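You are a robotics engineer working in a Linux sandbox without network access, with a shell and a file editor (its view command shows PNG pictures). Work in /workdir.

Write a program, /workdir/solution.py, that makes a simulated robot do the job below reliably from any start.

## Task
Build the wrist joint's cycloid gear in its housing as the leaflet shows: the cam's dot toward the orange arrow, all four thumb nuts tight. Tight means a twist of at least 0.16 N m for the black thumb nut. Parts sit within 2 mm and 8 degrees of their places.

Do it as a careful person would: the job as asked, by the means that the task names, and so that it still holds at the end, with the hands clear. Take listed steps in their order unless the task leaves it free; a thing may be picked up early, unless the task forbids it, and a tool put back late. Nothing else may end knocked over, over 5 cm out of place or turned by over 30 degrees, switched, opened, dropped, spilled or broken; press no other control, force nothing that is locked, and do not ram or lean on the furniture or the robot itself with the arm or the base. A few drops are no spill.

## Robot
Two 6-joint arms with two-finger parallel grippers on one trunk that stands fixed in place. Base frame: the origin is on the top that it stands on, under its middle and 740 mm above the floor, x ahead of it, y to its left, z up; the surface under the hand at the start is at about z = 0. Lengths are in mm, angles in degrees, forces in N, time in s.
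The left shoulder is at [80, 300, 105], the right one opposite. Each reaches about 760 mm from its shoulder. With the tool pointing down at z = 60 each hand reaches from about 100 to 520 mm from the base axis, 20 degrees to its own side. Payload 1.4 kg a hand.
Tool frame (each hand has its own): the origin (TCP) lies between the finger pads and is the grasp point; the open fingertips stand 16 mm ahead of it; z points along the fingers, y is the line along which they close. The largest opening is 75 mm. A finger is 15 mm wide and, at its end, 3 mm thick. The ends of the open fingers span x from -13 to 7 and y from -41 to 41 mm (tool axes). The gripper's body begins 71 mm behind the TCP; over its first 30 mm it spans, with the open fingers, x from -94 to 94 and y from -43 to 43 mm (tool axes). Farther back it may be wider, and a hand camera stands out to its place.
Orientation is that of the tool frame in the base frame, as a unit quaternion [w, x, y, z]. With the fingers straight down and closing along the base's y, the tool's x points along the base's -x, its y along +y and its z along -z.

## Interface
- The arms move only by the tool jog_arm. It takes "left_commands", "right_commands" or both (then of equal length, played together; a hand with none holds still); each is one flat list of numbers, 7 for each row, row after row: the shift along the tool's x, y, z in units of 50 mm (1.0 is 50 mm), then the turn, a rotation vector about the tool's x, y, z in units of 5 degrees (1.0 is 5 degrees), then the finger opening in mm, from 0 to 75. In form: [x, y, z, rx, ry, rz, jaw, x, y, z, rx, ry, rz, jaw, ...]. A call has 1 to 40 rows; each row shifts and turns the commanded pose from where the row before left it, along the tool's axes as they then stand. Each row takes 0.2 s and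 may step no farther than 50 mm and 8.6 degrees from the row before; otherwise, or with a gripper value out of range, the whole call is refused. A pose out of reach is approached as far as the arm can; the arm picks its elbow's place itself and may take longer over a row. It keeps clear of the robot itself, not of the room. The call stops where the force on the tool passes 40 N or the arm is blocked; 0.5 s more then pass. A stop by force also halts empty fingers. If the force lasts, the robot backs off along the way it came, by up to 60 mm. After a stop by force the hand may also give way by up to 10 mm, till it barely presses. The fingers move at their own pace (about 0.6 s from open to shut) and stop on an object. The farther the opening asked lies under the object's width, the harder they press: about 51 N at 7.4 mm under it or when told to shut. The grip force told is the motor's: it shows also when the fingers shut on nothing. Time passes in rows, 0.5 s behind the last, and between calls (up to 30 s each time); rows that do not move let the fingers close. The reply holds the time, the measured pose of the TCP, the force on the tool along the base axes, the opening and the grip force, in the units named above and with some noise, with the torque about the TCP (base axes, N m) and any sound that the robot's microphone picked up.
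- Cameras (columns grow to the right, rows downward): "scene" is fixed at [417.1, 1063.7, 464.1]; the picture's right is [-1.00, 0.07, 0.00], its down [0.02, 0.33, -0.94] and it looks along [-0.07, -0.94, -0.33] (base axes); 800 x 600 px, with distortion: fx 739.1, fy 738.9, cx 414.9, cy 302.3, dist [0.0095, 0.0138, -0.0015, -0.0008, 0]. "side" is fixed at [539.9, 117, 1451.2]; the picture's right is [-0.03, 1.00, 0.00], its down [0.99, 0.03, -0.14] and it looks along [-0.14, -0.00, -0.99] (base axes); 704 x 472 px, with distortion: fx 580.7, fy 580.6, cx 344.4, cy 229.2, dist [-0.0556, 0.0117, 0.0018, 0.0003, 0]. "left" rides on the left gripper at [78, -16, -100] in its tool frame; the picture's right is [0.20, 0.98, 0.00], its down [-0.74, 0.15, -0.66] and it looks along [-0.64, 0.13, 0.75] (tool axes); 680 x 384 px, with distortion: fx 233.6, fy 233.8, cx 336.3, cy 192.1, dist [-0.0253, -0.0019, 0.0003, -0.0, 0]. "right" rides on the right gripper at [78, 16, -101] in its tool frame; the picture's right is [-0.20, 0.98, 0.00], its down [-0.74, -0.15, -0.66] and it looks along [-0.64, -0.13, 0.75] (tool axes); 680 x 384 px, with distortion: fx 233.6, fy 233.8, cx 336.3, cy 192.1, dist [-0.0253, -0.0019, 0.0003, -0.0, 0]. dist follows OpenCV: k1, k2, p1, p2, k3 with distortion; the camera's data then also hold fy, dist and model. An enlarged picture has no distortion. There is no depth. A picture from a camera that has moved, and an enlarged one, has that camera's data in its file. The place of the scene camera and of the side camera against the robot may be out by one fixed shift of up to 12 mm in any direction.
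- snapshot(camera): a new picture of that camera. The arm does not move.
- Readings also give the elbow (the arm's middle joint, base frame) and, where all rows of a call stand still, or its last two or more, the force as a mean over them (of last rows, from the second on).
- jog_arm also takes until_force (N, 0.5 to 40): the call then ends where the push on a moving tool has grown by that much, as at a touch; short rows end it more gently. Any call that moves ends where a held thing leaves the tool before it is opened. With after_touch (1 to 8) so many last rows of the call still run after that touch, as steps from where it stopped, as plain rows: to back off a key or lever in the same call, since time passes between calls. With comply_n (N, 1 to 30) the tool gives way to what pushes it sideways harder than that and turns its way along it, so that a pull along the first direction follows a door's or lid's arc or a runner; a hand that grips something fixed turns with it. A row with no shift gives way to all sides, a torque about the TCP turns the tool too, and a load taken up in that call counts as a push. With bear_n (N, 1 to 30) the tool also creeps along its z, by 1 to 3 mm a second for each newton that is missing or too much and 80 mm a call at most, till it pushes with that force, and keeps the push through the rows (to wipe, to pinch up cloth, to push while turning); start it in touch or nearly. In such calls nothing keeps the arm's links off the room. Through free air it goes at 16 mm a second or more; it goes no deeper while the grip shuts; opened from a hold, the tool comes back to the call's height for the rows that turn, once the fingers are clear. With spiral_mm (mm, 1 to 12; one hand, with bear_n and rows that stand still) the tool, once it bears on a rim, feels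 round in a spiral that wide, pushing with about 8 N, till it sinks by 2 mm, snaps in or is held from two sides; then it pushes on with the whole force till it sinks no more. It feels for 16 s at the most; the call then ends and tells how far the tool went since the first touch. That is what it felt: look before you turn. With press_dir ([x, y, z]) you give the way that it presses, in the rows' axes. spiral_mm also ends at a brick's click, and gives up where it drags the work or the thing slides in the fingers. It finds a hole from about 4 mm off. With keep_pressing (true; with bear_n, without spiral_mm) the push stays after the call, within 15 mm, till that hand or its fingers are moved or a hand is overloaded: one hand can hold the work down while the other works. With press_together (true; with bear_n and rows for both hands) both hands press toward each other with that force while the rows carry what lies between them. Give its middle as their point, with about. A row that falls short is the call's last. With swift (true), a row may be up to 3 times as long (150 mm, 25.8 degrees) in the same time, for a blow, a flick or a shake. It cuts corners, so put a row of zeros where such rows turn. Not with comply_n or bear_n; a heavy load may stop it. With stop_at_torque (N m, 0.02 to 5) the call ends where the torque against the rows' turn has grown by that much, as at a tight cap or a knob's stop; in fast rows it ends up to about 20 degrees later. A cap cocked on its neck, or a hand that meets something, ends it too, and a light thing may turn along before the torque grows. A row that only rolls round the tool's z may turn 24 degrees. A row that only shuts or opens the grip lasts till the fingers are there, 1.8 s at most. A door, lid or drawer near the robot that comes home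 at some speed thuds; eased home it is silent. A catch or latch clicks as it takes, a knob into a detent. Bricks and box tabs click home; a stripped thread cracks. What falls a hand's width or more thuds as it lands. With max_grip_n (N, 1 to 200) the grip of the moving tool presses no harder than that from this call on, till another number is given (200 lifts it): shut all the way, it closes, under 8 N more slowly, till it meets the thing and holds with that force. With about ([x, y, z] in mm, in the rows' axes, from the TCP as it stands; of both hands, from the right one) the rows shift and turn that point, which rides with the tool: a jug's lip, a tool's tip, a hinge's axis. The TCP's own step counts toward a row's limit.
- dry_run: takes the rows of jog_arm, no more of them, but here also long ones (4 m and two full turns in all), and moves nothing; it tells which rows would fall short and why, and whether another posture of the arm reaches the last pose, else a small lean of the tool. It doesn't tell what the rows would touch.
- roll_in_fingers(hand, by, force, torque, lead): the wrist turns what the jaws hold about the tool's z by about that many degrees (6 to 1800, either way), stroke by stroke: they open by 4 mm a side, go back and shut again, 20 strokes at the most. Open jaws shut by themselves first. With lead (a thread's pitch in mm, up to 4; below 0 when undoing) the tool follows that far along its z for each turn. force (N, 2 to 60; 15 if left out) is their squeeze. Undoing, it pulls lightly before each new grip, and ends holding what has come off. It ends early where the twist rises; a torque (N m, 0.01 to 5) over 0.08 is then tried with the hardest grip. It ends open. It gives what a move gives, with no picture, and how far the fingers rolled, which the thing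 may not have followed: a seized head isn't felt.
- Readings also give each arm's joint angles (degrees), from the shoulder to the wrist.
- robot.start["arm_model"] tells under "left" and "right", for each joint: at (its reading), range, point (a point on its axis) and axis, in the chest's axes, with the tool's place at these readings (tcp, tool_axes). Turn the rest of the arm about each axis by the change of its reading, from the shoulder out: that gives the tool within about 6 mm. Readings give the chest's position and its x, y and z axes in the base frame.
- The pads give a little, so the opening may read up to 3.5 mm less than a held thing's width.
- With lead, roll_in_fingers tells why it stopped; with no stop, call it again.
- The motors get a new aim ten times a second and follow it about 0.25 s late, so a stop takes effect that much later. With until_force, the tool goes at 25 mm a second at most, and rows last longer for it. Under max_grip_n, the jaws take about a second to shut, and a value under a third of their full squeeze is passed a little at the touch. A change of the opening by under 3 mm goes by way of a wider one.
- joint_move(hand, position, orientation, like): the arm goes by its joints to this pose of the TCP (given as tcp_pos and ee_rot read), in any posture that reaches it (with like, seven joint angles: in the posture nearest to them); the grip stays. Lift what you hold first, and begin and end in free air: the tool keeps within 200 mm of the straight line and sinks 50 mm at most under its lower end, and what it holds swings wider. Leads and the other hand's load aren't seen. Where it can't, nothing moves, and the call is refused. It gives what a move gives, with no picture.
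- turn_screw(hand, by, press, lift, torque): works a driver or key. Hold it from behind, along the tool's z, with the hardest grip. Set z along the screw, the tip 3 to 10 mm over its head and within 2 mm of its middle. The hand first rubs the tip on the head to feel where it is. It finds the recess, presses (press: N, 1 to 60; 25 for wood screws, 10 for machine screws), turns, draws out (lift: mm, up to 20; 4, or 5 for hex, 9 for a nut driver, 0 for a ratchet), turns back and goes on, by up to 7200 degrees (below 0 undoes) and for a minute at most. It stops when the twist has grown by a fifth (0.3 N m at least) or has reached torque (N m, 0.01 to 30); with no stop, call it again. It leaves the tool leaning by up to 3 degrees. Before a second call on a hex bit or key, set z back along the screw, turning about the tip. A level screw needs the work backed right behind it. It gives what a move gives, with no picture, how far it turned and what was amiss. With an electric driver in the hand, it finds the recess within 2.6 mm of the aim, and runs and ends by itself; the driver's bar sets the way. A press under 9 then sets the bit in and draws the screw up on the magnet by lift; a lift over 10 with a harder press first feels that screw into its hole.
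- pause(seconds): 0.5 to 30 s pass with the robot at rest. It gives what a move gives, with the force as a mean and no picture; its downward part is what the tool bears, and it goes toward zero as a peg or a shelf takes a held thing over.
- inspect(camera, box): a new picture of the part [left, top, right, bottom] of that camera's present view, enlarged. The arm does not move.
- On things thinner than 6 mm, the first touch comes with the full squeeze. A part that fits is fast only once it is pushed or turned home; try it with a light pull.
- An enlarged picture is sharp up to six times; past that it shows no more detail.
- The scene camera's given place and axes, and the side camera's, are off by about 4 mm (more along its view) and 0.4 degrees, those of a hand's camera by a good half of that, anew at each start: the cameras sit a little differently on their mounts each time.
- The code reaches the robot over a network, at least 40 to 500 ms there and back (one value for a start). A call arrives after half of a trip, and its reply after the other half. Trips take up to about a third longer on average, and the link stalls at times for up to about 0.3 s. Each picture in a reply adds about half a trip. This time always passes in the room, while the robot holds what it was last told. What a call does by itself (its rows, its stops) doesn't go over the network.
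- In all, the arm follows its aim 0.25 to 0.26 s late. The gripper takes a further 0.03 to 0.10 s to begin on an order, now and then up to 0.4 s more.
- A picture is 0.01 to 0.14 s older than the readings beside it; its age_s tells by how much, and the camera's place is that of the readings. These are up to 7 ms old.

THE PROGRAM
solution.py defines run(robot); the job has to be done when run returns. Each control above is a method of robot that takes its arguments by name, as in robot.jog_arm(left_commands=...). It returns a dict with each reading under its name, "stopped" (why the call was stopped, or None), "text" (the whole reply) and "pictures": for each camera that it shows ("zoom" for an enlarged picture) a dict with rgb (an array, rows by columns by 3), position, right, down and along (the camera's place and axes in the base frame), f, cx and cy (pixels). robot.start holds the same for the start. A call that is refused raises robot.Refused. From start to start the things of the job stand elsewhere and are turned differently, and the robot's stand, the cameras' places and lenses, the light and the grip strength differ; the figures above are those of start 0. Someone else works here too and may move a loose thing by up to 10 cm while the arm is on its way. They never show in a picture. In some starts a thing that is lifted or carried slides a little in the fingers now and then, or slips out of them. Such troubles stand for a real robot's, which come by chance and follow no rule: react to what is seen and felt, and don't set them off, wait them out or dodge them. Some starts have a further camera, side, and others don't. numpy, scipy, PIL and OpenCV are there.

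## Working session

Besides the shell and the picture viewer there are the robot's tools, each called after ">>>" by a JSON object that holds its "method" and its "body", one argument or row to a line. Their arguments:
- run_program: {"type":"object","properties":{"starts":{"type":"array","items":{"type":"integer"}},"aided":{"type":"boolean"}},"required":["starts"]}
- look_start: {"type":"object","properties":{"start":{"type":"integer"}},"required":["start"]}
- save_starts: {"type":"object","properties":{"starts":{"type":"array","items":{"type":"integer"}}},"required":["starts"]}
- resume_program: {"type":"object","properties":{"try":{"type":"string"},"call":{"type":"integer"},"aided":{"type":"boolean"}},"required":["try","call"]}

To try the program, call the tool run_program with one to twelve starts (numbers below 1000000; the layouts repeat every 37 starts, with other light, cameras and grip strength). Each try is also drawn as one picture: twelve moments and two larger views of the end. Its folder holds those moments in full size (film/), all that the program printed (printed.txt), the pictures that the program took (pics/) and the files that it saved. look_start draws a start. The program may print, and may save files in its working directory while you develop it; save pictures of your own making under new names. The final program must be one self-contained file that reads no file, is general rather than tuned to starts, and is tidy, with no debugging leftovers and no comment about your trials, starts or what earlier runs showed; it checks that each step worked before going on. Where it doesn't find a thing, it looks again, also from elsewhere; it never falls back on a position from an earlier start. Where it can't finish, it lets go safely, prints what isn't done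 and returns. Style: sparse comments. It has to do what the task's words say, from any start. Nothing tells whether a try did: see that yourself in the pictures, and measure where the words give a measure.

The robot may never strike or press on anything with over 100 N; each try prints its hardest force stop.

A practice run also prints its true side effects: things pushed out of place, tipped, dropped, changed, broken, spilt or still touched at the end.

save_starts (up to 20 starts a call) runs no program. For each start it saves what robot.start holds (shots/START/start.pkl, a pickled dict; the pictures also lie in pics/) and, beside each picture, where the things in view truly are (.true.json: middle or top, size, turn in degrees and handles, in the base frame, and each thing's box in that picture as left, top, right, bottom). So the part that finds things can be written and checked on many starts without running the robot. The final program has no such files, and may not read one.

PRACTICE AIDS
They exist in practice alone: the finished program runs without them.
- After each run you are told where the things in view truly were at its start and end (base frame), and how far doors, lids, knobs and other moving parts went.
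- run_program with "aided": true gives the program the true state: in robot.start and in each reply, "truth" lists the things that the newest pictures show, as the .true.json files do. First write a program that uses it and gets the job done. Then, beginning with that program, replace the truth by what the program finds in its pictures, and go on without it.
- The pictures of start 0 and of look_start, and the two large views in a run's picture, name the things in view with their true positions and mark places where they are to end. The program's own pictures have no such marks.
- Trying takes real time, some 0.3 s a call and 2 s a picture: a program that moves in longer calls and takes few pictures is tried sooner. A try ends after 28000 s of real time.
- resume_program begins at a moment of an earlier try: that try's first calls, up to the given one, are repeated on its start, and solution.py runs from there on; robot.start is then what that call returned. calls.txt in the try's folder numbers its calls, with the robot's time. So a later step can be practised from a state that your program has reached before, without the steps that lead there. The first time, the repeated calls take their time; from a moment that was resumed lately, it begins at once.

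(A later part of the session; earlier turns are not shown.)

```bash
cd /workdir; ls; wc -l mod/*.py; diff -r mod /tmp/mod_v32 && echo same; cat build.sh; cat /tmp/ed.py
```

```text
Hs.pkl
__pycache__
build.sh
calib.pkl
dev
e1.py
e2.py
e3.py
e4.py
e5.py
geo1.py
geo2.py
geo3.py
geo4.py
lay.py
mod
mont.py
montage.py
pics
runs
shots
solution.py
src
start0
t1.py
t2.py
t3.py
t4.py
v
   101 mod/10_geometry.py
    21 mod/15_dev.py
   258 mod/20_vision.py
   182 mod/30_things.py
   121 mod/40_body.py
   250 mod/45_arm.py
    87 mod/50_sight.py
   141 mod/60_room.py
   436 mod/70_eyes.py
   208 mod/75_plan.py
   276 mod/80_hands.py
   228 mod/85_fitting.py
   145 mod/90_job.py
  2454 total
same
#!/bin/bash
# build.sh [final | extra.py]
cd /workdir
if [ "$1" = final ]; then cat mod/*.py | grep -v '#dev$' > solution.py; else cat mod/*.py $1 > solution.py; fi
python3 -m py_compile solution.py && wc -l solution.py
def sub(f,a,b,n=1):
    f='/workdir/mod/'+[x for x in __import__('os').listdir('/workdir/mod') if x.startswith(str(f))][0]
    s=open(f).read(); assert s.count(a)>=1,(f,a); assert n==0 or s.count(a)==1,('many',a); open(f,'w').write(s.replace(a,b))
```

```bash
cd /workdir; cat mod/80_hands.py
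```

```text
# ---------------------------------------------------------------- taking up and putting down

# How the hand sidles up to a part that it cannot come down on: how far aside and how high.
SIDLE = np.array([(175, 25), (150, 10), (120, 9), (90, 9), (60, 9), (35, 10), (18, 10), (0, 10), (0, 7)])


class Handler(Planner):
    def sight(self, arm, thing, tool):
        """Comes to a pose over a part and measures it; None if it is no longer where it was."""
        kind, room, planned = thing.kind, self.room, thing.pose
        points = cage(thing.pose, kind.radius * 0.65, kind.height)
        screens = room.screens(arm, thing, near=points[0])
        q, looker = self.vantage(arm, tool, points, screens, 0.9), arm
        by_housing = norm(thing.middle() - room.housing[:3, 3]) < 150
        blind = by_housing and self.in_view(arm, q[None], points, arm.jaw, screens).mean() < 0.55
        if blind:
            looker = self.take_outlook(points, screens)
        else:
            self.go(arm, q)
        self.notice(looker)
        if thing not in room.things:
            return None
        pose = self.measure(looker, thing)
        if pose is None:
            self.lose(thing)
            return None
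        if blind:
            correction = room.housing @ inv(self.look_at_housing(looker, room.housing))
            pose = correction @ pose
            if thing.on_table():
                pose = toward_table(kind, pose, (correction @ looker.camera())[:3, 3])
        moved = step_of(inv(footing(kind, planned)) @ footing(kind, pose))
        log("sight", kind.name, arm.name, "blind" * int(blind), "q", arm.q / DEG, "moved", moved / [DEG, DEG, DEG, 1, 1, 1], "lag", (arm.aimed() - arm.q) / DEG)  #dev
        thing.pose = shift(z=-kind.lowest(pose) * thing.on_table()) @ pose
        if norm(moved[3:5]) + 50 * norm(moved[:3]) > 14:
            return None
        if abs(arm.aimed() - arm.joints(tool)).max() > DEG:
            self.go(arm, arm.joints(tool), 15.0 if blind else 10.0)
        return self.look_at_housing(arm, room.housing) @ inv(room.housing) @ pose if blind else pose

    def measure(self, arm, thing):
        """The pose in which a loose part shows from here, on the table or astray on the housing; None if not there."""
        kind = thing.kind
        if thing.on_table():
            pose = self.identify(arm, [kind], thing.middle(), 12, thing)[1]
            if pose is None:
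                return None
            floor = kind.lowest(pose)
            return turned_like(shift(z=np.clip(floor, -4, 4) - floor) @ pose, thing.pose, kind)
        others = self.room.screens(arm, thing)
        picture = arm.zoom(cage(thing.pose, kind.radius + 9, kind.height))
        guesses = scan(picture, kind.shape, tilted(thing.pose, 6 * DEG), 6, others, size=130)[:5]
        fit = best_fit(picture, kind.shape, guesses, [0.1, 0.1, 0.1, 2, 2, 2], 1.5, others, thing.pose)
        log("  astray", kind.name, fit.quality, fit.count, show("astray", picture, (kind.shape, fit.pose, others)))  #dev
        return turned_like(fit.pose, thing.pose, kind) if fit.quality > 0.6 else None

    def pick(self, plan):
        """Takes up a part; False if things do not stand as the plan took them to."""
        arm, thing, kind = plan.arm, plan.thing, plan.thing.kind
        on_table = thing.on_table()

        def above(tool, distance):
            return backed_off(tool, distance) if on_table else shift(z=distance) @ tool

        arm.jaw = kind.width + plan.spare
        pose = self.sight(arm, thing, above(footing(kind, thing.pose) @ plan.grasp, HOVER))
        if pose is None:
            return False
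        goal = footing(kind, pose) @ plan.grasp
        on_map = arm.joints(footing(kind, thing.pose) @ plan.grasp)
        if np.isnan(arm.joints(goal) + on_map).any() or self.room.clearance(arm, on_map, arm.jaw) < 0:
            return False
        arm.steer(above(goal, 16))
        if plan.spare < SPARE_OPENING or arm.strain(on_map) > 0.3:
            for distance in (16, 3):
                arm.settle(above(goal, distance), 1.0)
                seen = self.measure(arm, thing)
                if seen is not None and norm(step_of(inv(pose) @ seen) * np.repeat([50, 1], 3)) < 14:
                    log("  again", (seen - pose)[:3, 3])  #dev
                    pose, goal = seen, footing(kind, seen) @ plan.grasp
                arm.nudge(above(goal, 3))
        else:
            arm.steer(above(goal, 3))
        arm.settle(goal)
        log("  at", (inv(goal) @ arm.tool())[:3, 3], "lag", (arm.aimed() - arm.q) / DEG)  #dev
        # Gently at first: a part that is caught by its edge would shoot out under the full squeeze.
        narrowest = min(kind.width, kind.height) if plan.rough else kind.width
        arm.grip(narrowest - 5, 7)
        log("  soft", arm.width, arm.reply[arm.name + "_gripper_force"])  #dev
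        if arm.holds():
            arm.grip(narrowest - 8.2)
        log("  width", arm.width, arm.reply[arm.name + "_gripper_force"], (inv(goal) @ arm.tool())[:3, 3])  #dev
        if not arm.holds() or arm.width > kind.width + (8 if plan.rough else 3):
            arm.grip(max(kind.width, arm.width) + plan.spare)
            arm.steer(above(goal, HOVER))
            return False
        arm.load, arm.hold = thing, inv(arm.tool()) @ pose
        arm.hold = shift(y=-kind.waist(arm.hold)[1]) @ arm.hold
        arm.first_hold = None if plan.rough else arm.hold
        arm.steer(above(goal, 20))
        arm.nudge(above(goal, HOVER))
        self.study_hold(arm)
        return True

    def study_hold(self, arm):
        """Measures how the part sits in the fingers."""
        kind, expected = arm.load.kind, arm.held_pose()
        if not arm.holds():
            raise Trouble(f"the {kind.name} has left the fingers")
        if arm.first_hold is None:
            return
        picture = arm.zoom(cage(expected, kind.radius + 5, kind.height))
        closing = np.outer(arm.hold[1, :3], arm.hold[1, :3])
        pivot = apply(inv(arm.hold), [0, 0, 11])
        lever = np.block([[np.eye(3), np.zeros((3, 3))], [np.cross(pivot, np.eye(3)).T, np.eye(3)]])

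        def doubt(size):
            turns = (0.3 * DEG) ** 2 * np.eye(3) + (size * DEG) ** 2 * (closing + np.diag([0, 0, 1.5]))
            shifts = size ** 2 * (np.eye(3) - closing) + 0.4 ** 2 * closing
            return lever @ block_diag(turns, shifts) @ lever.T

        others = self.room.screens(arm, arm.load, near=expected[:3, 3])
        guesses = scan(picture, kind.shape, [expected], 2.5, others, size=160) + [(0, expected)]
        fit = best_fit(picture, kind.shape, guesses, doubt(1.2), 1.0, others, arm.tool() @ arm.first_hold)
        if fit.count < 35:
            return
        if fit.quality < 0.8:
            about = arm.tool() @ shift(z=11)
            poses = [about @ spin(1, tilt * DEG) @ inv(about) @ expected @ spin(2, yaw * DEG)
                     for tilt in range(-30, 31, 5) for yaw in ((0, -6, 6) if kind.folds else (0,))]
            guesses = scan(picture, kind.shape, poses, 9, others, size=120)[:6]
            other = best_fit(picture, kind.shape, guesses, doubt(5), 2.0, others)
            if other.quality > max(0.7, fit.quality + 0.08):
                fit, arm.first_hold = other, inv(arm.tool()) @ other.pose
                log("  SLID", step_of(inv(expected) @ other.pose) / [DEG, DEG, DEG, 1, 1, 1])  #dev
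        log("  hold", kind.name, fit.quality, fit.count, (inv(arm.tool()) @ fit.pose - arm.first_hold)[:3, 3], step_of(inv(arm.tool() @ arm.first_hold) @ fit.pose)[:3] / DEG, show("hold", picture, (kind.shape, fit.pose, others)))  #dev
        if fit.quality > 0.6:
            arm.hold = inv(arm.tool()) @ fit.pose

    def let_go(self, arm, pose, spare):
        thing = arm.load
        thing.pose, arm.load = pose, None
        arm.grip(thing.kind.width + spare)

    def put_down(self, arm):
        """Puts the held part on a free place of the table, as upright as the arm can."""
        thing, kind = arm.load, arm.load.kind
        self.notice(arm)
        axis = arm.hold[:3, 2]
        pitches = wrap(np.arctan2(-axis[0], -axis[2]) + np.arange(0, 360, 4) * DEG)
        tools = spin(1, np.pi - pitches[abs(pitches - 6 * DEG) < 58 * DEG])
        tilts = tilt_of(tools @ arm.hold)
        middles = (tools @ arm.hold @ shift(z=kind.height / 2))[:, :3, 3]
        tools = shift(-middles[:, 0], -middles[:, 1], -kind.lowest(tools @ arm.hold)) @ tools
        drops = (2.5 - np.min([(tools @ shift(x, 0, 16))[:, 2, 3] for x in (-5.5, 7)], 0)).clip(0)
        tools = np.array([[shift(*spot) @ upright(0, 0, drops, heading * DEG) @ tools for heading in range(0, 360, 20)]
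                          for spot in self.free_spots(arm, thing, 6)])
        if tools.size == 0:
            raise Trouble(f"there is no room for the {kind.name}")
        costs = self.table_effort(arm, tools, kind.width + SPARE_OPENING) + drops / 2 + tilts / (4 * DEG)
        costs += 0.4 * np.arange(len(tools))[:, None, None]
        if not np.isfinite(costs.min()):
            raise Trouble(f"there is no way to put the {kind.name} down")
        goal = tools[np.unravel_index(costs.argmin(), costs.shape)]
        planned = goal @ arm.hold
        self.go(arm, arm.joints(backed_off(goal, HOVER)))
        self.study_hold(arm)
        goal = shift(z=max(0, -kind.lowest(goal @ arm.hold))) @ goal
        arm.steer(backed_off(goal, 12))
        arm.nudge(shift(z=-2) @ goal, 4)
        log("  put", kind.name, planned[:3, 3], tilt_of(planned) / DEG, "off", (arm.tool() - goal)[:3, 3])  #dev
        tilt = min((0, *kind.lies), key=lambda rest: abs(rest * DEG - tilt_of(planned)))
        rest = kind.resting(kind.middle(planned), tilt * DEG, np.arctan2(planned[1, 2], planned[0, 2]))
        self.let_go(arm, rest @ spin(2, yaw_of(inv(rest) @ planned)), SPARE_OPENING)
        thing.moves += 1
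        arm.steer(backed_off(goal, HOVER))

    def plan_pull(self, thing):
        """A way to drag a part that lies beyond grasp nearer, or else sideways out of a nook; None if there is none.

        That is an arm, a pose that lays its shut fingers on the part, and the motions of the way in and of the drag."""
        kind, room, middle = thing.kind, self.room, thing.middle()
        arm = min(self.arms, key=lambda other: norm(other.foot - middle))
        out = np.arctan2(*(middle - arm.foot)[1::-1])
        solids = [f[:2] for f in room.fixtures()] + [(t.kind.shape, t.pose) for t in room.things if t is not thing]

        def stages(length):
            return np.linspace(0, length, 1 + round(length / (0.75 * kind.radius)))

        def sidle(side, aside, rise=0):
            veer = upright(*middle[:2], rise, side * np.minimum(aside / 3, 13) * DEG) @ shift(*-middle[:2])
            return arm.swing(side * aside / norm(middle - arm.foot)) @ veer

        for side, short in ((0, 0), (0, 6), (0, 12), (0, 18), (-1, 0), (1, 0)):
            tools, heading, costs = hooks(thing, out, side)
            if side:
                way_in, drags = sidle(side, *SIDLE.T), [(sidle(side, stages(60)), 0)]
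            else:
                way_in = shift(z=[HOVER, 18, 8])
                drags = [(shift(*polar(-stages(length), out + aside * DEG).T), ((aside - heading) / 10) ** 2 - length / 15)
                         for length, aside in product((85, 55, 30), range(-45, 46, 15))]
            reached, options = shift(*polar(-short, out)) @ tools, []
            room.things.remove(thing)
            costs = costs + self.effort(arm, np.r_[shift(z=[-1, 0]), way_in][:, None] @ reached, 0)
            order = np.argsort(costs)[:25]
            for drag, extra in drags:
                track = drag[1:, :3] @ np.r_[middle[:2], 3, 1]
                if all(distance_to(shape, apply(inv(pose), track)).min() > kind.radius + 4 for shape, pose in solids):
                    total = (costs + extra)[order] + self.effort(arm, shift(z=-1) @ drag[:, None] @ reached[order], 0)
                    options.append((total.min(), order[total.argmin()], drag))
            room.things.append(thing)
            cost, best, drag = min(options, key=lambda option: option[0], default=(np.inf, None, None))
            if np.isfinite(cost):
                with suppress(Trouble):
                    room.route(arm, arm.joints(way_in[0] @ reached[best]), 22.0, self.rng)
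                    return arm, tools[best], way_in, drag
        return None

    def pull_near(self, thing, arm, tool, way_in, drag):
        """Draws a part that lies beyond grasp over the table, and leaves by the way it came."""
        arm.jaw, hook = 0.0, shift(*-thing.middle()) @ tool
        shortfalls = np.outer(np.arange(0, 25, 1.5), unit((arm.foot - thing.middle()) * (1, 1, 0)))

        def laid_on(part, rises=(-6, way_in[-2, 2, 3])):
            """The fingers on the part's far edge, or as near to that as the arm gets."""
            tools = shift(*(thing.kind.middle(part) + shortfalls).T) @ hook
            return tools[np.isnan(arm.joints(shift(z=rises)[:, None] @ tools)).any((0, 2)).argmin()]

        passage = way_in[:-2] @ laid_on(thing.pose, way_in[:-2, 2, 3])
        self.go(arm, arm.joints(passage[0]))
        try:
            arm.follow(passage[1:])
            pose = self.sight(arm, thing, passage[-1])
            if pose is None:
                return
            for lead in way_in[-2:]:
                arm.follow([lead @ laid_on(pose)])
                seen = self.measure(arm, thing)
                log("  hook", tilt_of(hook) / DEG, None if seen is None else (seen - pose)[:3, 3], arm.q / DEG, arm.force, self.room.clearance(arm, arm.q, 0), show("hook", arm.snapshot(), (LEAFLET, self.room.leaflet if self.room.leaflet is not None else np.eye(4))))  #dev
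                pose = pose if seen is None else seen
            log("  short", (laid_on(pose) - shift(*thing.kind.middle(pose)) @ hook)[:3, 3])  #dev
            self.drag_along(arm, thing, pose, laid_on(pose), drag)
            arm.nudge(shift(z=(passage[-1] - arm.tool())[2, 3]) @ arm.tool())
            seen = self.measure(arm, thing)
            log("  left at", None if seen is None else ((seen - thing.pose)[:3, 3], tilt_of(seen) / DEG))  #dev
            if seen is not None:
                thing.pose = shift(z=-thing.kind.lowest(seen)) @ seen
            self.notice(arm)
        finally:
            depths = norm((np.r_[passage, [arm.tool()]] - passage[0])[:, :3, 3], axis=1)
            arm.follow(passage[:-1][depths[:-2] < depths[-1] - 5][::-1])

    def drag_along(self, arm, thing, pose, tool, drag):
        """Presses lightly on a part and moves the hand, till the fingers sink off the part or it is seen to lag."""
        arm.settle(shift(z=4) @ tool, 1.0)
        path = arm.joints(shift(z=-6) @ drag @ tool)
        if np.isnan(path).any():
            raise Trouble(f"the {thing.kind.name} is out of reach")
        path += arm.aimed() - arm.q
        arm.move(path[:1], 4)
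        log("  press", (arm.tool() - tool)[:3, 3], arm.force, show("press", arm.zoom(cage(pose, 30, 20))))  #dev
        start = shift(z=-thing.kind.lowest(pose)) @ pose
        for q in path[1:]:
            arm.move([q], 5)
            if (arm.tool() - tool)[2, 3] < -7:
                log("  dropped off")  #dev
                return
            thing.pose = shift(*(arm.tool() - tool)[:2, 3]) @ start
            seen = self.measure(arm, thing)
            log("  pulled", (arm.tool() - tool)[:3, 3], arm.force, None if seen is None else ((seen - thing.pose)[:3, 3], tilt_of(seen) / DEG))  #dev
            if seen is None or abs(tilt_of(seen) - tilt_of(start)) > 20 * DEG:
                continue
            if norm((thing.kind.middle(seen) - thing.middle())[:2]) > 6:
                thing.pose = shift(z=-thing.kind.lowest(seen)) @ seen
                return
```

```bash
cd /workdir; cat mod/75_plan.py mod/90_job.py
```

```text
# ---------------------------------------------------------------- choosing grasps

PITCHES = np.array([-24, -12, 0, 10, 18, 26, 34, 42, 50]) * DEG
ALL_PITCHES = np.arange(-36, 53, 4) * DEG
HOVER = 42.0
SPARE_OPENING = 10.0


def grasp(tip, pitch, turn, offset=0.0):
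    """The tool's pose in a level frame under a part, with the lowest corner of the fingertips at the height tip."""
    height = tip + 5 * np.cos(pitch) + 6.5 * abs(np.sin(pitch))
    return spin(2, turn) @ shift(offset, 0, height) @ spin(1, np.pi - pitch) @ shift(-0.5, 0, -11)


def stands(pose):
    return tilt_of(pose) < 30 * DEG


def footing(kind, pose):
    """The frame in which the grasps on a part are given."""
    if stands(pose):
        return pose
    heading = np.arctan2(pose[1, 2], pose[0, 2]) if tilt_of(pose) < 165 * DEG else 0.0
    return upright(*kind.waist(pose)[:2], kind.lowest(pose), heading)


def grasps(kind, pitches=PITCHES, offsets=(0,), tips=None):
    """Rows of grasps that go evenly round a standing part, and how ill each suits for setting it in."""
    count = {DISC: 7, FLANGE: 35}.get(kind, 36)
    turns = np.arange(count) * 2 * np.pi / count
    # The disc is taken by two of its pins, as its rim has to go between the rollers.
    sides = ((0, DISC_PINS[1, 0]), (np.pi, -DISC_PINS[1, 0])) if kind is DISC else ((0, 0),)
    options, unsuited = [], []
    for (rank, tip), pitch, offset, (first, ahead) in product(enumerate(tips or kind.tips), pitches, offsets, sides):
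        # How far the fingers' ends pass the part's axis, just under its top.
        bite = (np.sign(pitch) * offset + 5 * abs(np.sin(pitch)) - 6.5 * np.cos(pitch)
                + (kind.height - 2.5 - tip) / np.tan(max(abs(pitch), 0.1)))
        if bite < 2.5:
            continue
        options.append(grasp(tip, pitch, first + turns, ahead + offset))
        # With a corner of the cover toward it, the camera still sees two edges of the housing.
        blinded = 2 * np.cos(2 * turns) ** 2 * (kind is COVER)
        unsuited.append(0.8 * rank + abs(offset) + ((pitch / DEG - (20 if kind is COVER else 10)) / 18) ** 2 + blinded)
    return np.array(options), np.array(unsuited)


def makeshift_grasps(kind, pose, rough=False):
    """Grasps for moving a part about, and how ill each suits for standing it up; rough ones come from any side."""
    if stands(pose):
        options, unsuited = grasps(kind, ALL_PITCHES, (0, -3, 3), (*kind.tips, kind.height - 5.5))
        return options, 0.3 * unsuited
    tip = max(2.5, kind.waist(pose)[2] - kind.lowest(pose) - 7)
    turns = np.arange(0, 360, 15 if rough or tilt_of(pose) > 165 * DEG else 180) * DEG
    options = np.array([grasp(tip + rise, pitch, turns) for rise in (0, 3) for pitch in ALL_PITCHES])
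    high = np.repeat([0, 1.5], len(ALL_PITCHES))[:, None]
    if rough:
        return options, high + 2 * np.sin(2 * turns) ** 2
    holds = inv(footing(kind, pose) @ options) @ pose
    left = np.min([tilt_of(grasp(0, pitch, 0) @ holds) for pitch in ALL_PITCHES[1:-1]], 0)
    return options, high + (left - left.min()) / (5 * DEG)


def hooks(thing, out, side):
    """Tool poses that lay the shut fingers on a part, their headings beside out, and how ill each suits.

    They bear on its far edge or, for a drag to the left (side 1) or the right (-1), on the edge that trails."""
    points = apply(thing.pose, thing.kind.shape.samples[:, :3])
    points = points[norm(points - thing.middle(), axis=1) < 30]
    rolls = -side * np.array([60, 68, 76]) if side else (-105, -90, -75, -60, 60, 75, 90, 105)
    bites = range(9, 30, 4) if side else (8, 5)
    headings = range(-20, 21, 2) if side else range(-48, 49, 4)
    heading, pitch, roll, bite = np.array(list(product(headings, range(43, 74, 3), rolls, bites))).T
    edges = points[(points @ np.c_[polar(0.3, out + (heading - 90 * side) * DEG), np.ones(len(heading))].T).argmax(0)]
    across = -3 if side else np.interp(abs(roll), (75, 90, 105), (-6, 0, 7))
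    tools = (upright(*edges.T, out + heading * DEG) @ spin(1, np.pi - pitch * DEG) @ upright(0, 0, bite - 16, roll * DEG)
             @ shift(across, np.sign(roll) * (3 + bite / 7)))
    return tools, heading, abs(roll) / 20 if side else ((pitch - 40) / 10) ** 2 + 8 - bite + abs(abs(roll) - 90) / 15


def backed_off(tools, distance):
    """Tool poses drawn back, halfway between upward and along the fingers."""
    return shift(*np.moveaxis(unit(UP - tools[..., :3, 2]) * distance, -1, 0)) @ tools


def alike(costs, kind):
    """For each grasp, the least cost among those that the part's symmetry makes the same."""
    count = costs.shape[-1]
    folds = kind.folds or count
    return np.tile(costs.reshape(*costs.shape[:-1], folds, count // folds).min(-2), folds)


@dataclass
class Plan:
    cost: float = np.inf
    arm: Arm = None
    thing: Thing = None
    grasp: np.ndarray = None
    direct: bool = False
    spare: float = SPARE_OPENING
    rough: bool = False


def cheapest(*plans):
    return min(plans, key=lambda plan: plan.cost, default=Plan())


class Planner(Scout):
    def effort(self, arm, path, jaw):
        """What it costs to lead the tool along path (stages by poses)."""
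        q = arm.joints(path.reshape(len(path), -1, 4, 4), 2.5 * DEG)
        cost = np.full(q.shape[1], np.inf)
        rows = np.nonzero(~np.isnan(q).any((0, 2)))[0]
        if len(rows):
            rows = rows[self.room.clearance(arm, q[0, rows], jaw, enough=2) > 0.8]
        if len(rows):
            q = q[:, rows]
            gap = np.min([self.room.clearance(arm, stage, jaw, enough=9) for stage in q[1:]], 0)
            spare = np.minimum(q - LOWEST, HIGHEST - q).min((0, 2))
            cost[rows] = (np.where(gap > 1.5, (6 / gap.clip(1.5) - 1).clip(0) * 1.5, np.inf)
                          + (q[0, :, 4] / (35 * DEG)) ** 2 + 0.4 * (q[0, :, 5] / (90 * DEG)) ** 2
                          + (1 - spare / (8 * DEG)).clip(0) + 1.5 * arm.strain(q[0]) ** 2)
            if path[..., 0, 3].min() < 220:
                cost[rows] += 0.5 * np.maximum(*(self.room.crowding(arm, q[stage], jaw) for stage in (0, -1)))
        return cost.reshape(path.shape[1:-2])

    def table_effort(self, arm, tools, jaw):
        """The cost of coming down to these poses and leaving them; more where the housing blocks the view."""
        path = np.array([backed_off(tools, distance) for distance in (0, 5, 20, HOVER)])
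        back = inv(self.room.housing)
        eyes, tips = (path[-1] @ arm.mount())[..., :3, 3], (tools @ shift(z=14))[..., :3, 3]
        sight = apply(back, np.linspace(tips, eyes, 14)[1:].reshape(-1, 3))
        blind = (distance_to(HOUSING_BULK, sight) < 0).reshape(13, *tools.shape[:-2]).any(0)
        return self.effort(arm, path, jaw) + 3.5 * blind

    def take_effort(self, thing, options, spare):
        tools, jaw = footing(thing.kind, thing.pose) @ options, thing.kind.width + spare
        if thing.on_table():
            return np.array([self.table_effort(arm, tools, jaw) for arm in self.arms])
        return np.array([self.seat_effort(arm, tools, jaw, HOVER) for arm in self.arms])

    def seat_effort(self, arm, tools, jaw, rise):
        return self.effort(arm, np.array([shift(z=z) @ tools for z in (0, 4, rise / 3, rise * 2 / 3, rise)]), jaw)

    def free_spots(self, arm, thing, count):
        """Places of the table, seen to be bare, where a part may be put down within easy reach."""
        room = self.room
        gaps = np.full(len(self.cells), 45.0)
        solids = [f[:2] for f in room.fixtures()] + [(t.kind.shape, t.pose) for t in room.loose() if t is not thing]
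        for shape, pose in solids:
            gaps = np.minimum(gaps, distance_to(shape, apply(inv(pose), self.cells + 3 * UP)) - thing.kind.radius)
        beside = distance_to(HOUSING_BULK, apply(inv(room.housing), self.cells + 3 * UP)) - thing.kind.radius
        gaps = np.minimum(gaps, beside - 25)
        home = min(self.arms, key=lambda other: norm(other.foot - room.housing[:3, 3]))
        score = gaps / 12 - norm(self.cells - thing.middle(), axis=1) / 250
        score -= ((norm(self.cells - home.foot, axis=1) - 330) / 150) ** 2
        score -= ((norm(self.cells - arm.foot, axis=1) - 400) / 220) ** 2
        score[~self.bare | (gaps < 10) | (self.cells[:, 0] < 60)] = -np.inf
        spots = []
        while len(spots) < count and np.isfinite(score.max()):
            spots.append(self.cells[score.argmax()])
            score[norm(self.cells - spots[-1], axis=1) < 70] = -np.inf
        return spots

    def best_of(self, thing, options, costs, direct=False, spare=SPARE_OPENING, rough=False):
        costs = costs + thing.misses * self.rng.uniform(0, 3, costs.shape)
        arm, row, column = np.unravel_index(costs.argmin(), costs.shape)
        return Plan(costs.min(), self.arms[arm], thing, options[row, column], direct, spare, rough)

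    def plan_move(self, thing):
        """The best way to take a part up so as to put it down elsewhere on the table."""
        plan = Plan()
        if stands(thing.pose):
            options, unsuited = grasps(thing.kind)
            plan = self.best_of(thing, options, self.take_effort(thing, options, SPARE_OPENING) + 0.2 * unsuited)
        options, unsuited = makeshift_grasps(thing.kind, thing.pose)
        for spare, extra in ((SPARE_OPENING, 1), (6, 4)):
            if plan.cost > extra + 5:
                costs = self.take_effort(thing, options, spare) + unsuited + extra
                plan = cheapest(plan, self.best_of(thing, options, costs, spare=spare))
        if plan.cost > 9 and not stands(thing.pose) and thing.kind.radius < 20:
            options, unsuited = makeshift_grasps(thing.kind, thing.pose, True)
            costs = self.take_effort(thing, options, 12) + unsuited + 8 + 3 * thing.moves
            plan = cheapest(plan, self.best_of(thing, options, costs, spare=12, rough=True))
        return plan

    def plan(self, thing, seat):
        """The best way to bring a part to its seat: at once, or by way of another place on the table."""
        kind = thing.kind
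        options, unsuited = grasps(kind)
        target = self.room.housing @ kind.seats[seat]
        fit = np.array([self.seat_effort(arm, target @ options, kind.width + 5, hover_height(kind, seat))
                        + (norm(arm.foot - target[:3, 3]) / 450) ** 3 for arm in self.arms])
        fit = alike(fit, kind) + unsuited
        plan, detour = Plan(), fit.min() + 3.5 + 3 * thing.moves
        if stands(thing.pose):
            plan = self.best_of(thing, options, self.take_effort(thing, options, SPARE_OPENING) + fit, True)
        if plan.cost > detour:
            move = self.plan_move(thing)
            move.cost += detour
            plan = cheapest(plan, move)
        return plan


def hover_height(kind, seat):
    """How far over its seat a part is clear of all that stands on the housing."""
    return (BEARING.mouth if kind in (BEARING, COVER, NUT) else STUD_TOP) + 9 - kind.seats[seat][2, 3]


# ---------------------------------------------------------------- the job

class Builder(Fitter):
    def handle(self, plan, seat):
        thing = plan.thing
        thing.misses += 1
        if self.pick(plan):
            thing.misses = 0
            if not (plan.direct and self.set_in(plan.arm, seat)):
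                self.lift(plan.arm)
                self.put_down(plan.arm)
        elif thing.misses > 3 and thing in self.room.things:
            self.lose(thing)

    def work_on(self, kind, seat):
        """Takes one step toward filling a seat."""
        room = self.room
        if self.fallen:
            return self.search_gear(self.fallen.pop())
        self.survey(lambda: room.loose(kind), 10)
        if not room.loose(kind):
            self.dismissed, self.fallen = [], [kind]
            raise Trouble(f"no {kind.name} is to be seen")
        plan = Plan()
        things = sorted(room.loose(kind), key=lambda t: (t.on_table(), norm(t.middle() - room.housing[:3, 3])))
        for thing in things:
            plan = cheapest(plan, self.plan(thing, seat))
            if plan.cost < 12 or (np.isfinite(plan.cost) and not thing.on_table()):
                break
        log("PLAN", kind.name, seat, plan.cost, plan.direct, plan.spare)  #dev
        if np.isfinite(plan.cost):
            return self.handle(plan, seat)
        for thing in things:
            if min(norm(arm.foot - thing.middle()) for arm in self.arms) > 600:
                pull = self.plan_pull(thing)
                if pull:
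                    return self.pull_near(thing, *pull)
            for other in room.loose():
                if other is not thing and norm(other.middle() - thing.middle()) < other.kind.radius + 75:
                    plan = cheapest(plan, self.plan_move(other))
        if not np.isfinite(plan.cost):
            for thing in things:
                self.lose(thing)
            raise Trouble(f"no {kind.name} can be got at")
        self.handle(plan, seat)

    def clear_nuts_from_housing(self):
        """Moves away the nuts that could hardly be got at once the cover is on."""
        room = self.room
        self.survey(lambda: len(room.loose(NUT)) >= len(NUT.seats), 6)
        for thing in room.loose(NUT):
            if thing in room.things and norm(thing.middle() - room.housing[:3, 3]) < 190:
                room.things.append(Thing(COVER, room.housing @ COVER.seats[0], 0))
                later = self.plan_move(thing).cost
                room.things.pop()
                plan = self.plan_move(thing)
                if later > plan.cost + 3:
                    self.handle(plan, None)

    def lift(self, arm):
        """Raises the hand till it, and what it holds, is clear of things nearby."""
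        def gap(q):
            return self.room.clearance(arm, q, max(arm.jaw, arm.width), arm.cargo())[0]

        for rise in (40, 25, 12):
            if gap(arm.q) > 8:
                return
            raised = arm.joints(shift(z=rise) @ arm.tool())
            if not np.isnan(raised).any() and gap(raised) > min(gap(arm.q) - 2, 2):
                arm.nudge(shift(z=rise) @ arm.tool())

    def recover(self):
        """Gets both hands empty and into free air."""
        for arm in self.arms:
            if arm.load:
                with suppress(Trouble):
                    arm.grip(arm.jaw)
                if not arm.holds():
                    thing, arm.load = arm.load, None
                    thing.pose = arm.tool() @ arm.hold
                    self.lose(thing)
            elif arm.width > arm.jaw + 2:
                arm.grip(arm.width + SPARE_OPENING)
            self.lift(arm)
            if arm.load:
                self.put_down(arm)

    def attempt(self, step):
        """Clears up after any earlier mishap and runs a step; tells whether it went through."""
        try:
            self.recover()
            step()
            return True
        except Trouble as trouble:
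            print(f"Mishap: {trouble}.")
            log("TROUBLE", trouble)  #dev
            return False

    def persist(self, step, done, tries):
        for _ in range(tries):
            if done():
                return
            self.attempt(step)
        if not done():
            raise Trouble("it did not work in several tries")

    def fill(self, kind):
        for seat in range(len(kind.seats)):
            self.persist(lambda: self.work_on(kind, seat), lambda: any(t.seat == seat for t in self.room.built(kind)), 40)

    def assemble(self):
        self.set_up()
        self.survey(lambda: not self.missing(), 14)
        _save(self, "survey")  #dev
        for kind in KINDS:
            if kind is COVER:
                self.attempt(self.clear_nuts_from_housing)
            self.fill(kind)
            _save(self, kind.name.split()[-1])  #dev

    def tighten_nuts(self):
        for nut in self.room.built(NUT):
            self.persist(lambda: self.tighten(nut), lambda: nut.tight, 4)

    def stand_back(self):
        for arm in self.arms:
            self.go(arm, arm.rest)

    def undone(self):
        left = [f"{len(kind.seats) - len(self.room.built(kind))} x {kind.name} not set in"
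                for kind in KINDS if len(self.room.built(kind)) < len(kind.seats)]
        loose = len(NUT.seats) - sum(nut.tight for nut in self.room.built(NUT))
        return left + [f"{loose} x thumb nut not tight"] * bool(loose)


def run(robot):
    builder = Builder(robot)
    for stage in (builder.assemble, builder.tighten_nuts):
        try:
            stage()
        except Trouble as trouble:
            print(f"Giving up: {trouble}.")
    any(builder.attempt(builder.stand_back) for _ in range(3))
    print("Not done: " + ", ".join(builder.undone()) + "." if builder.undone() else "The gear is built.")
```

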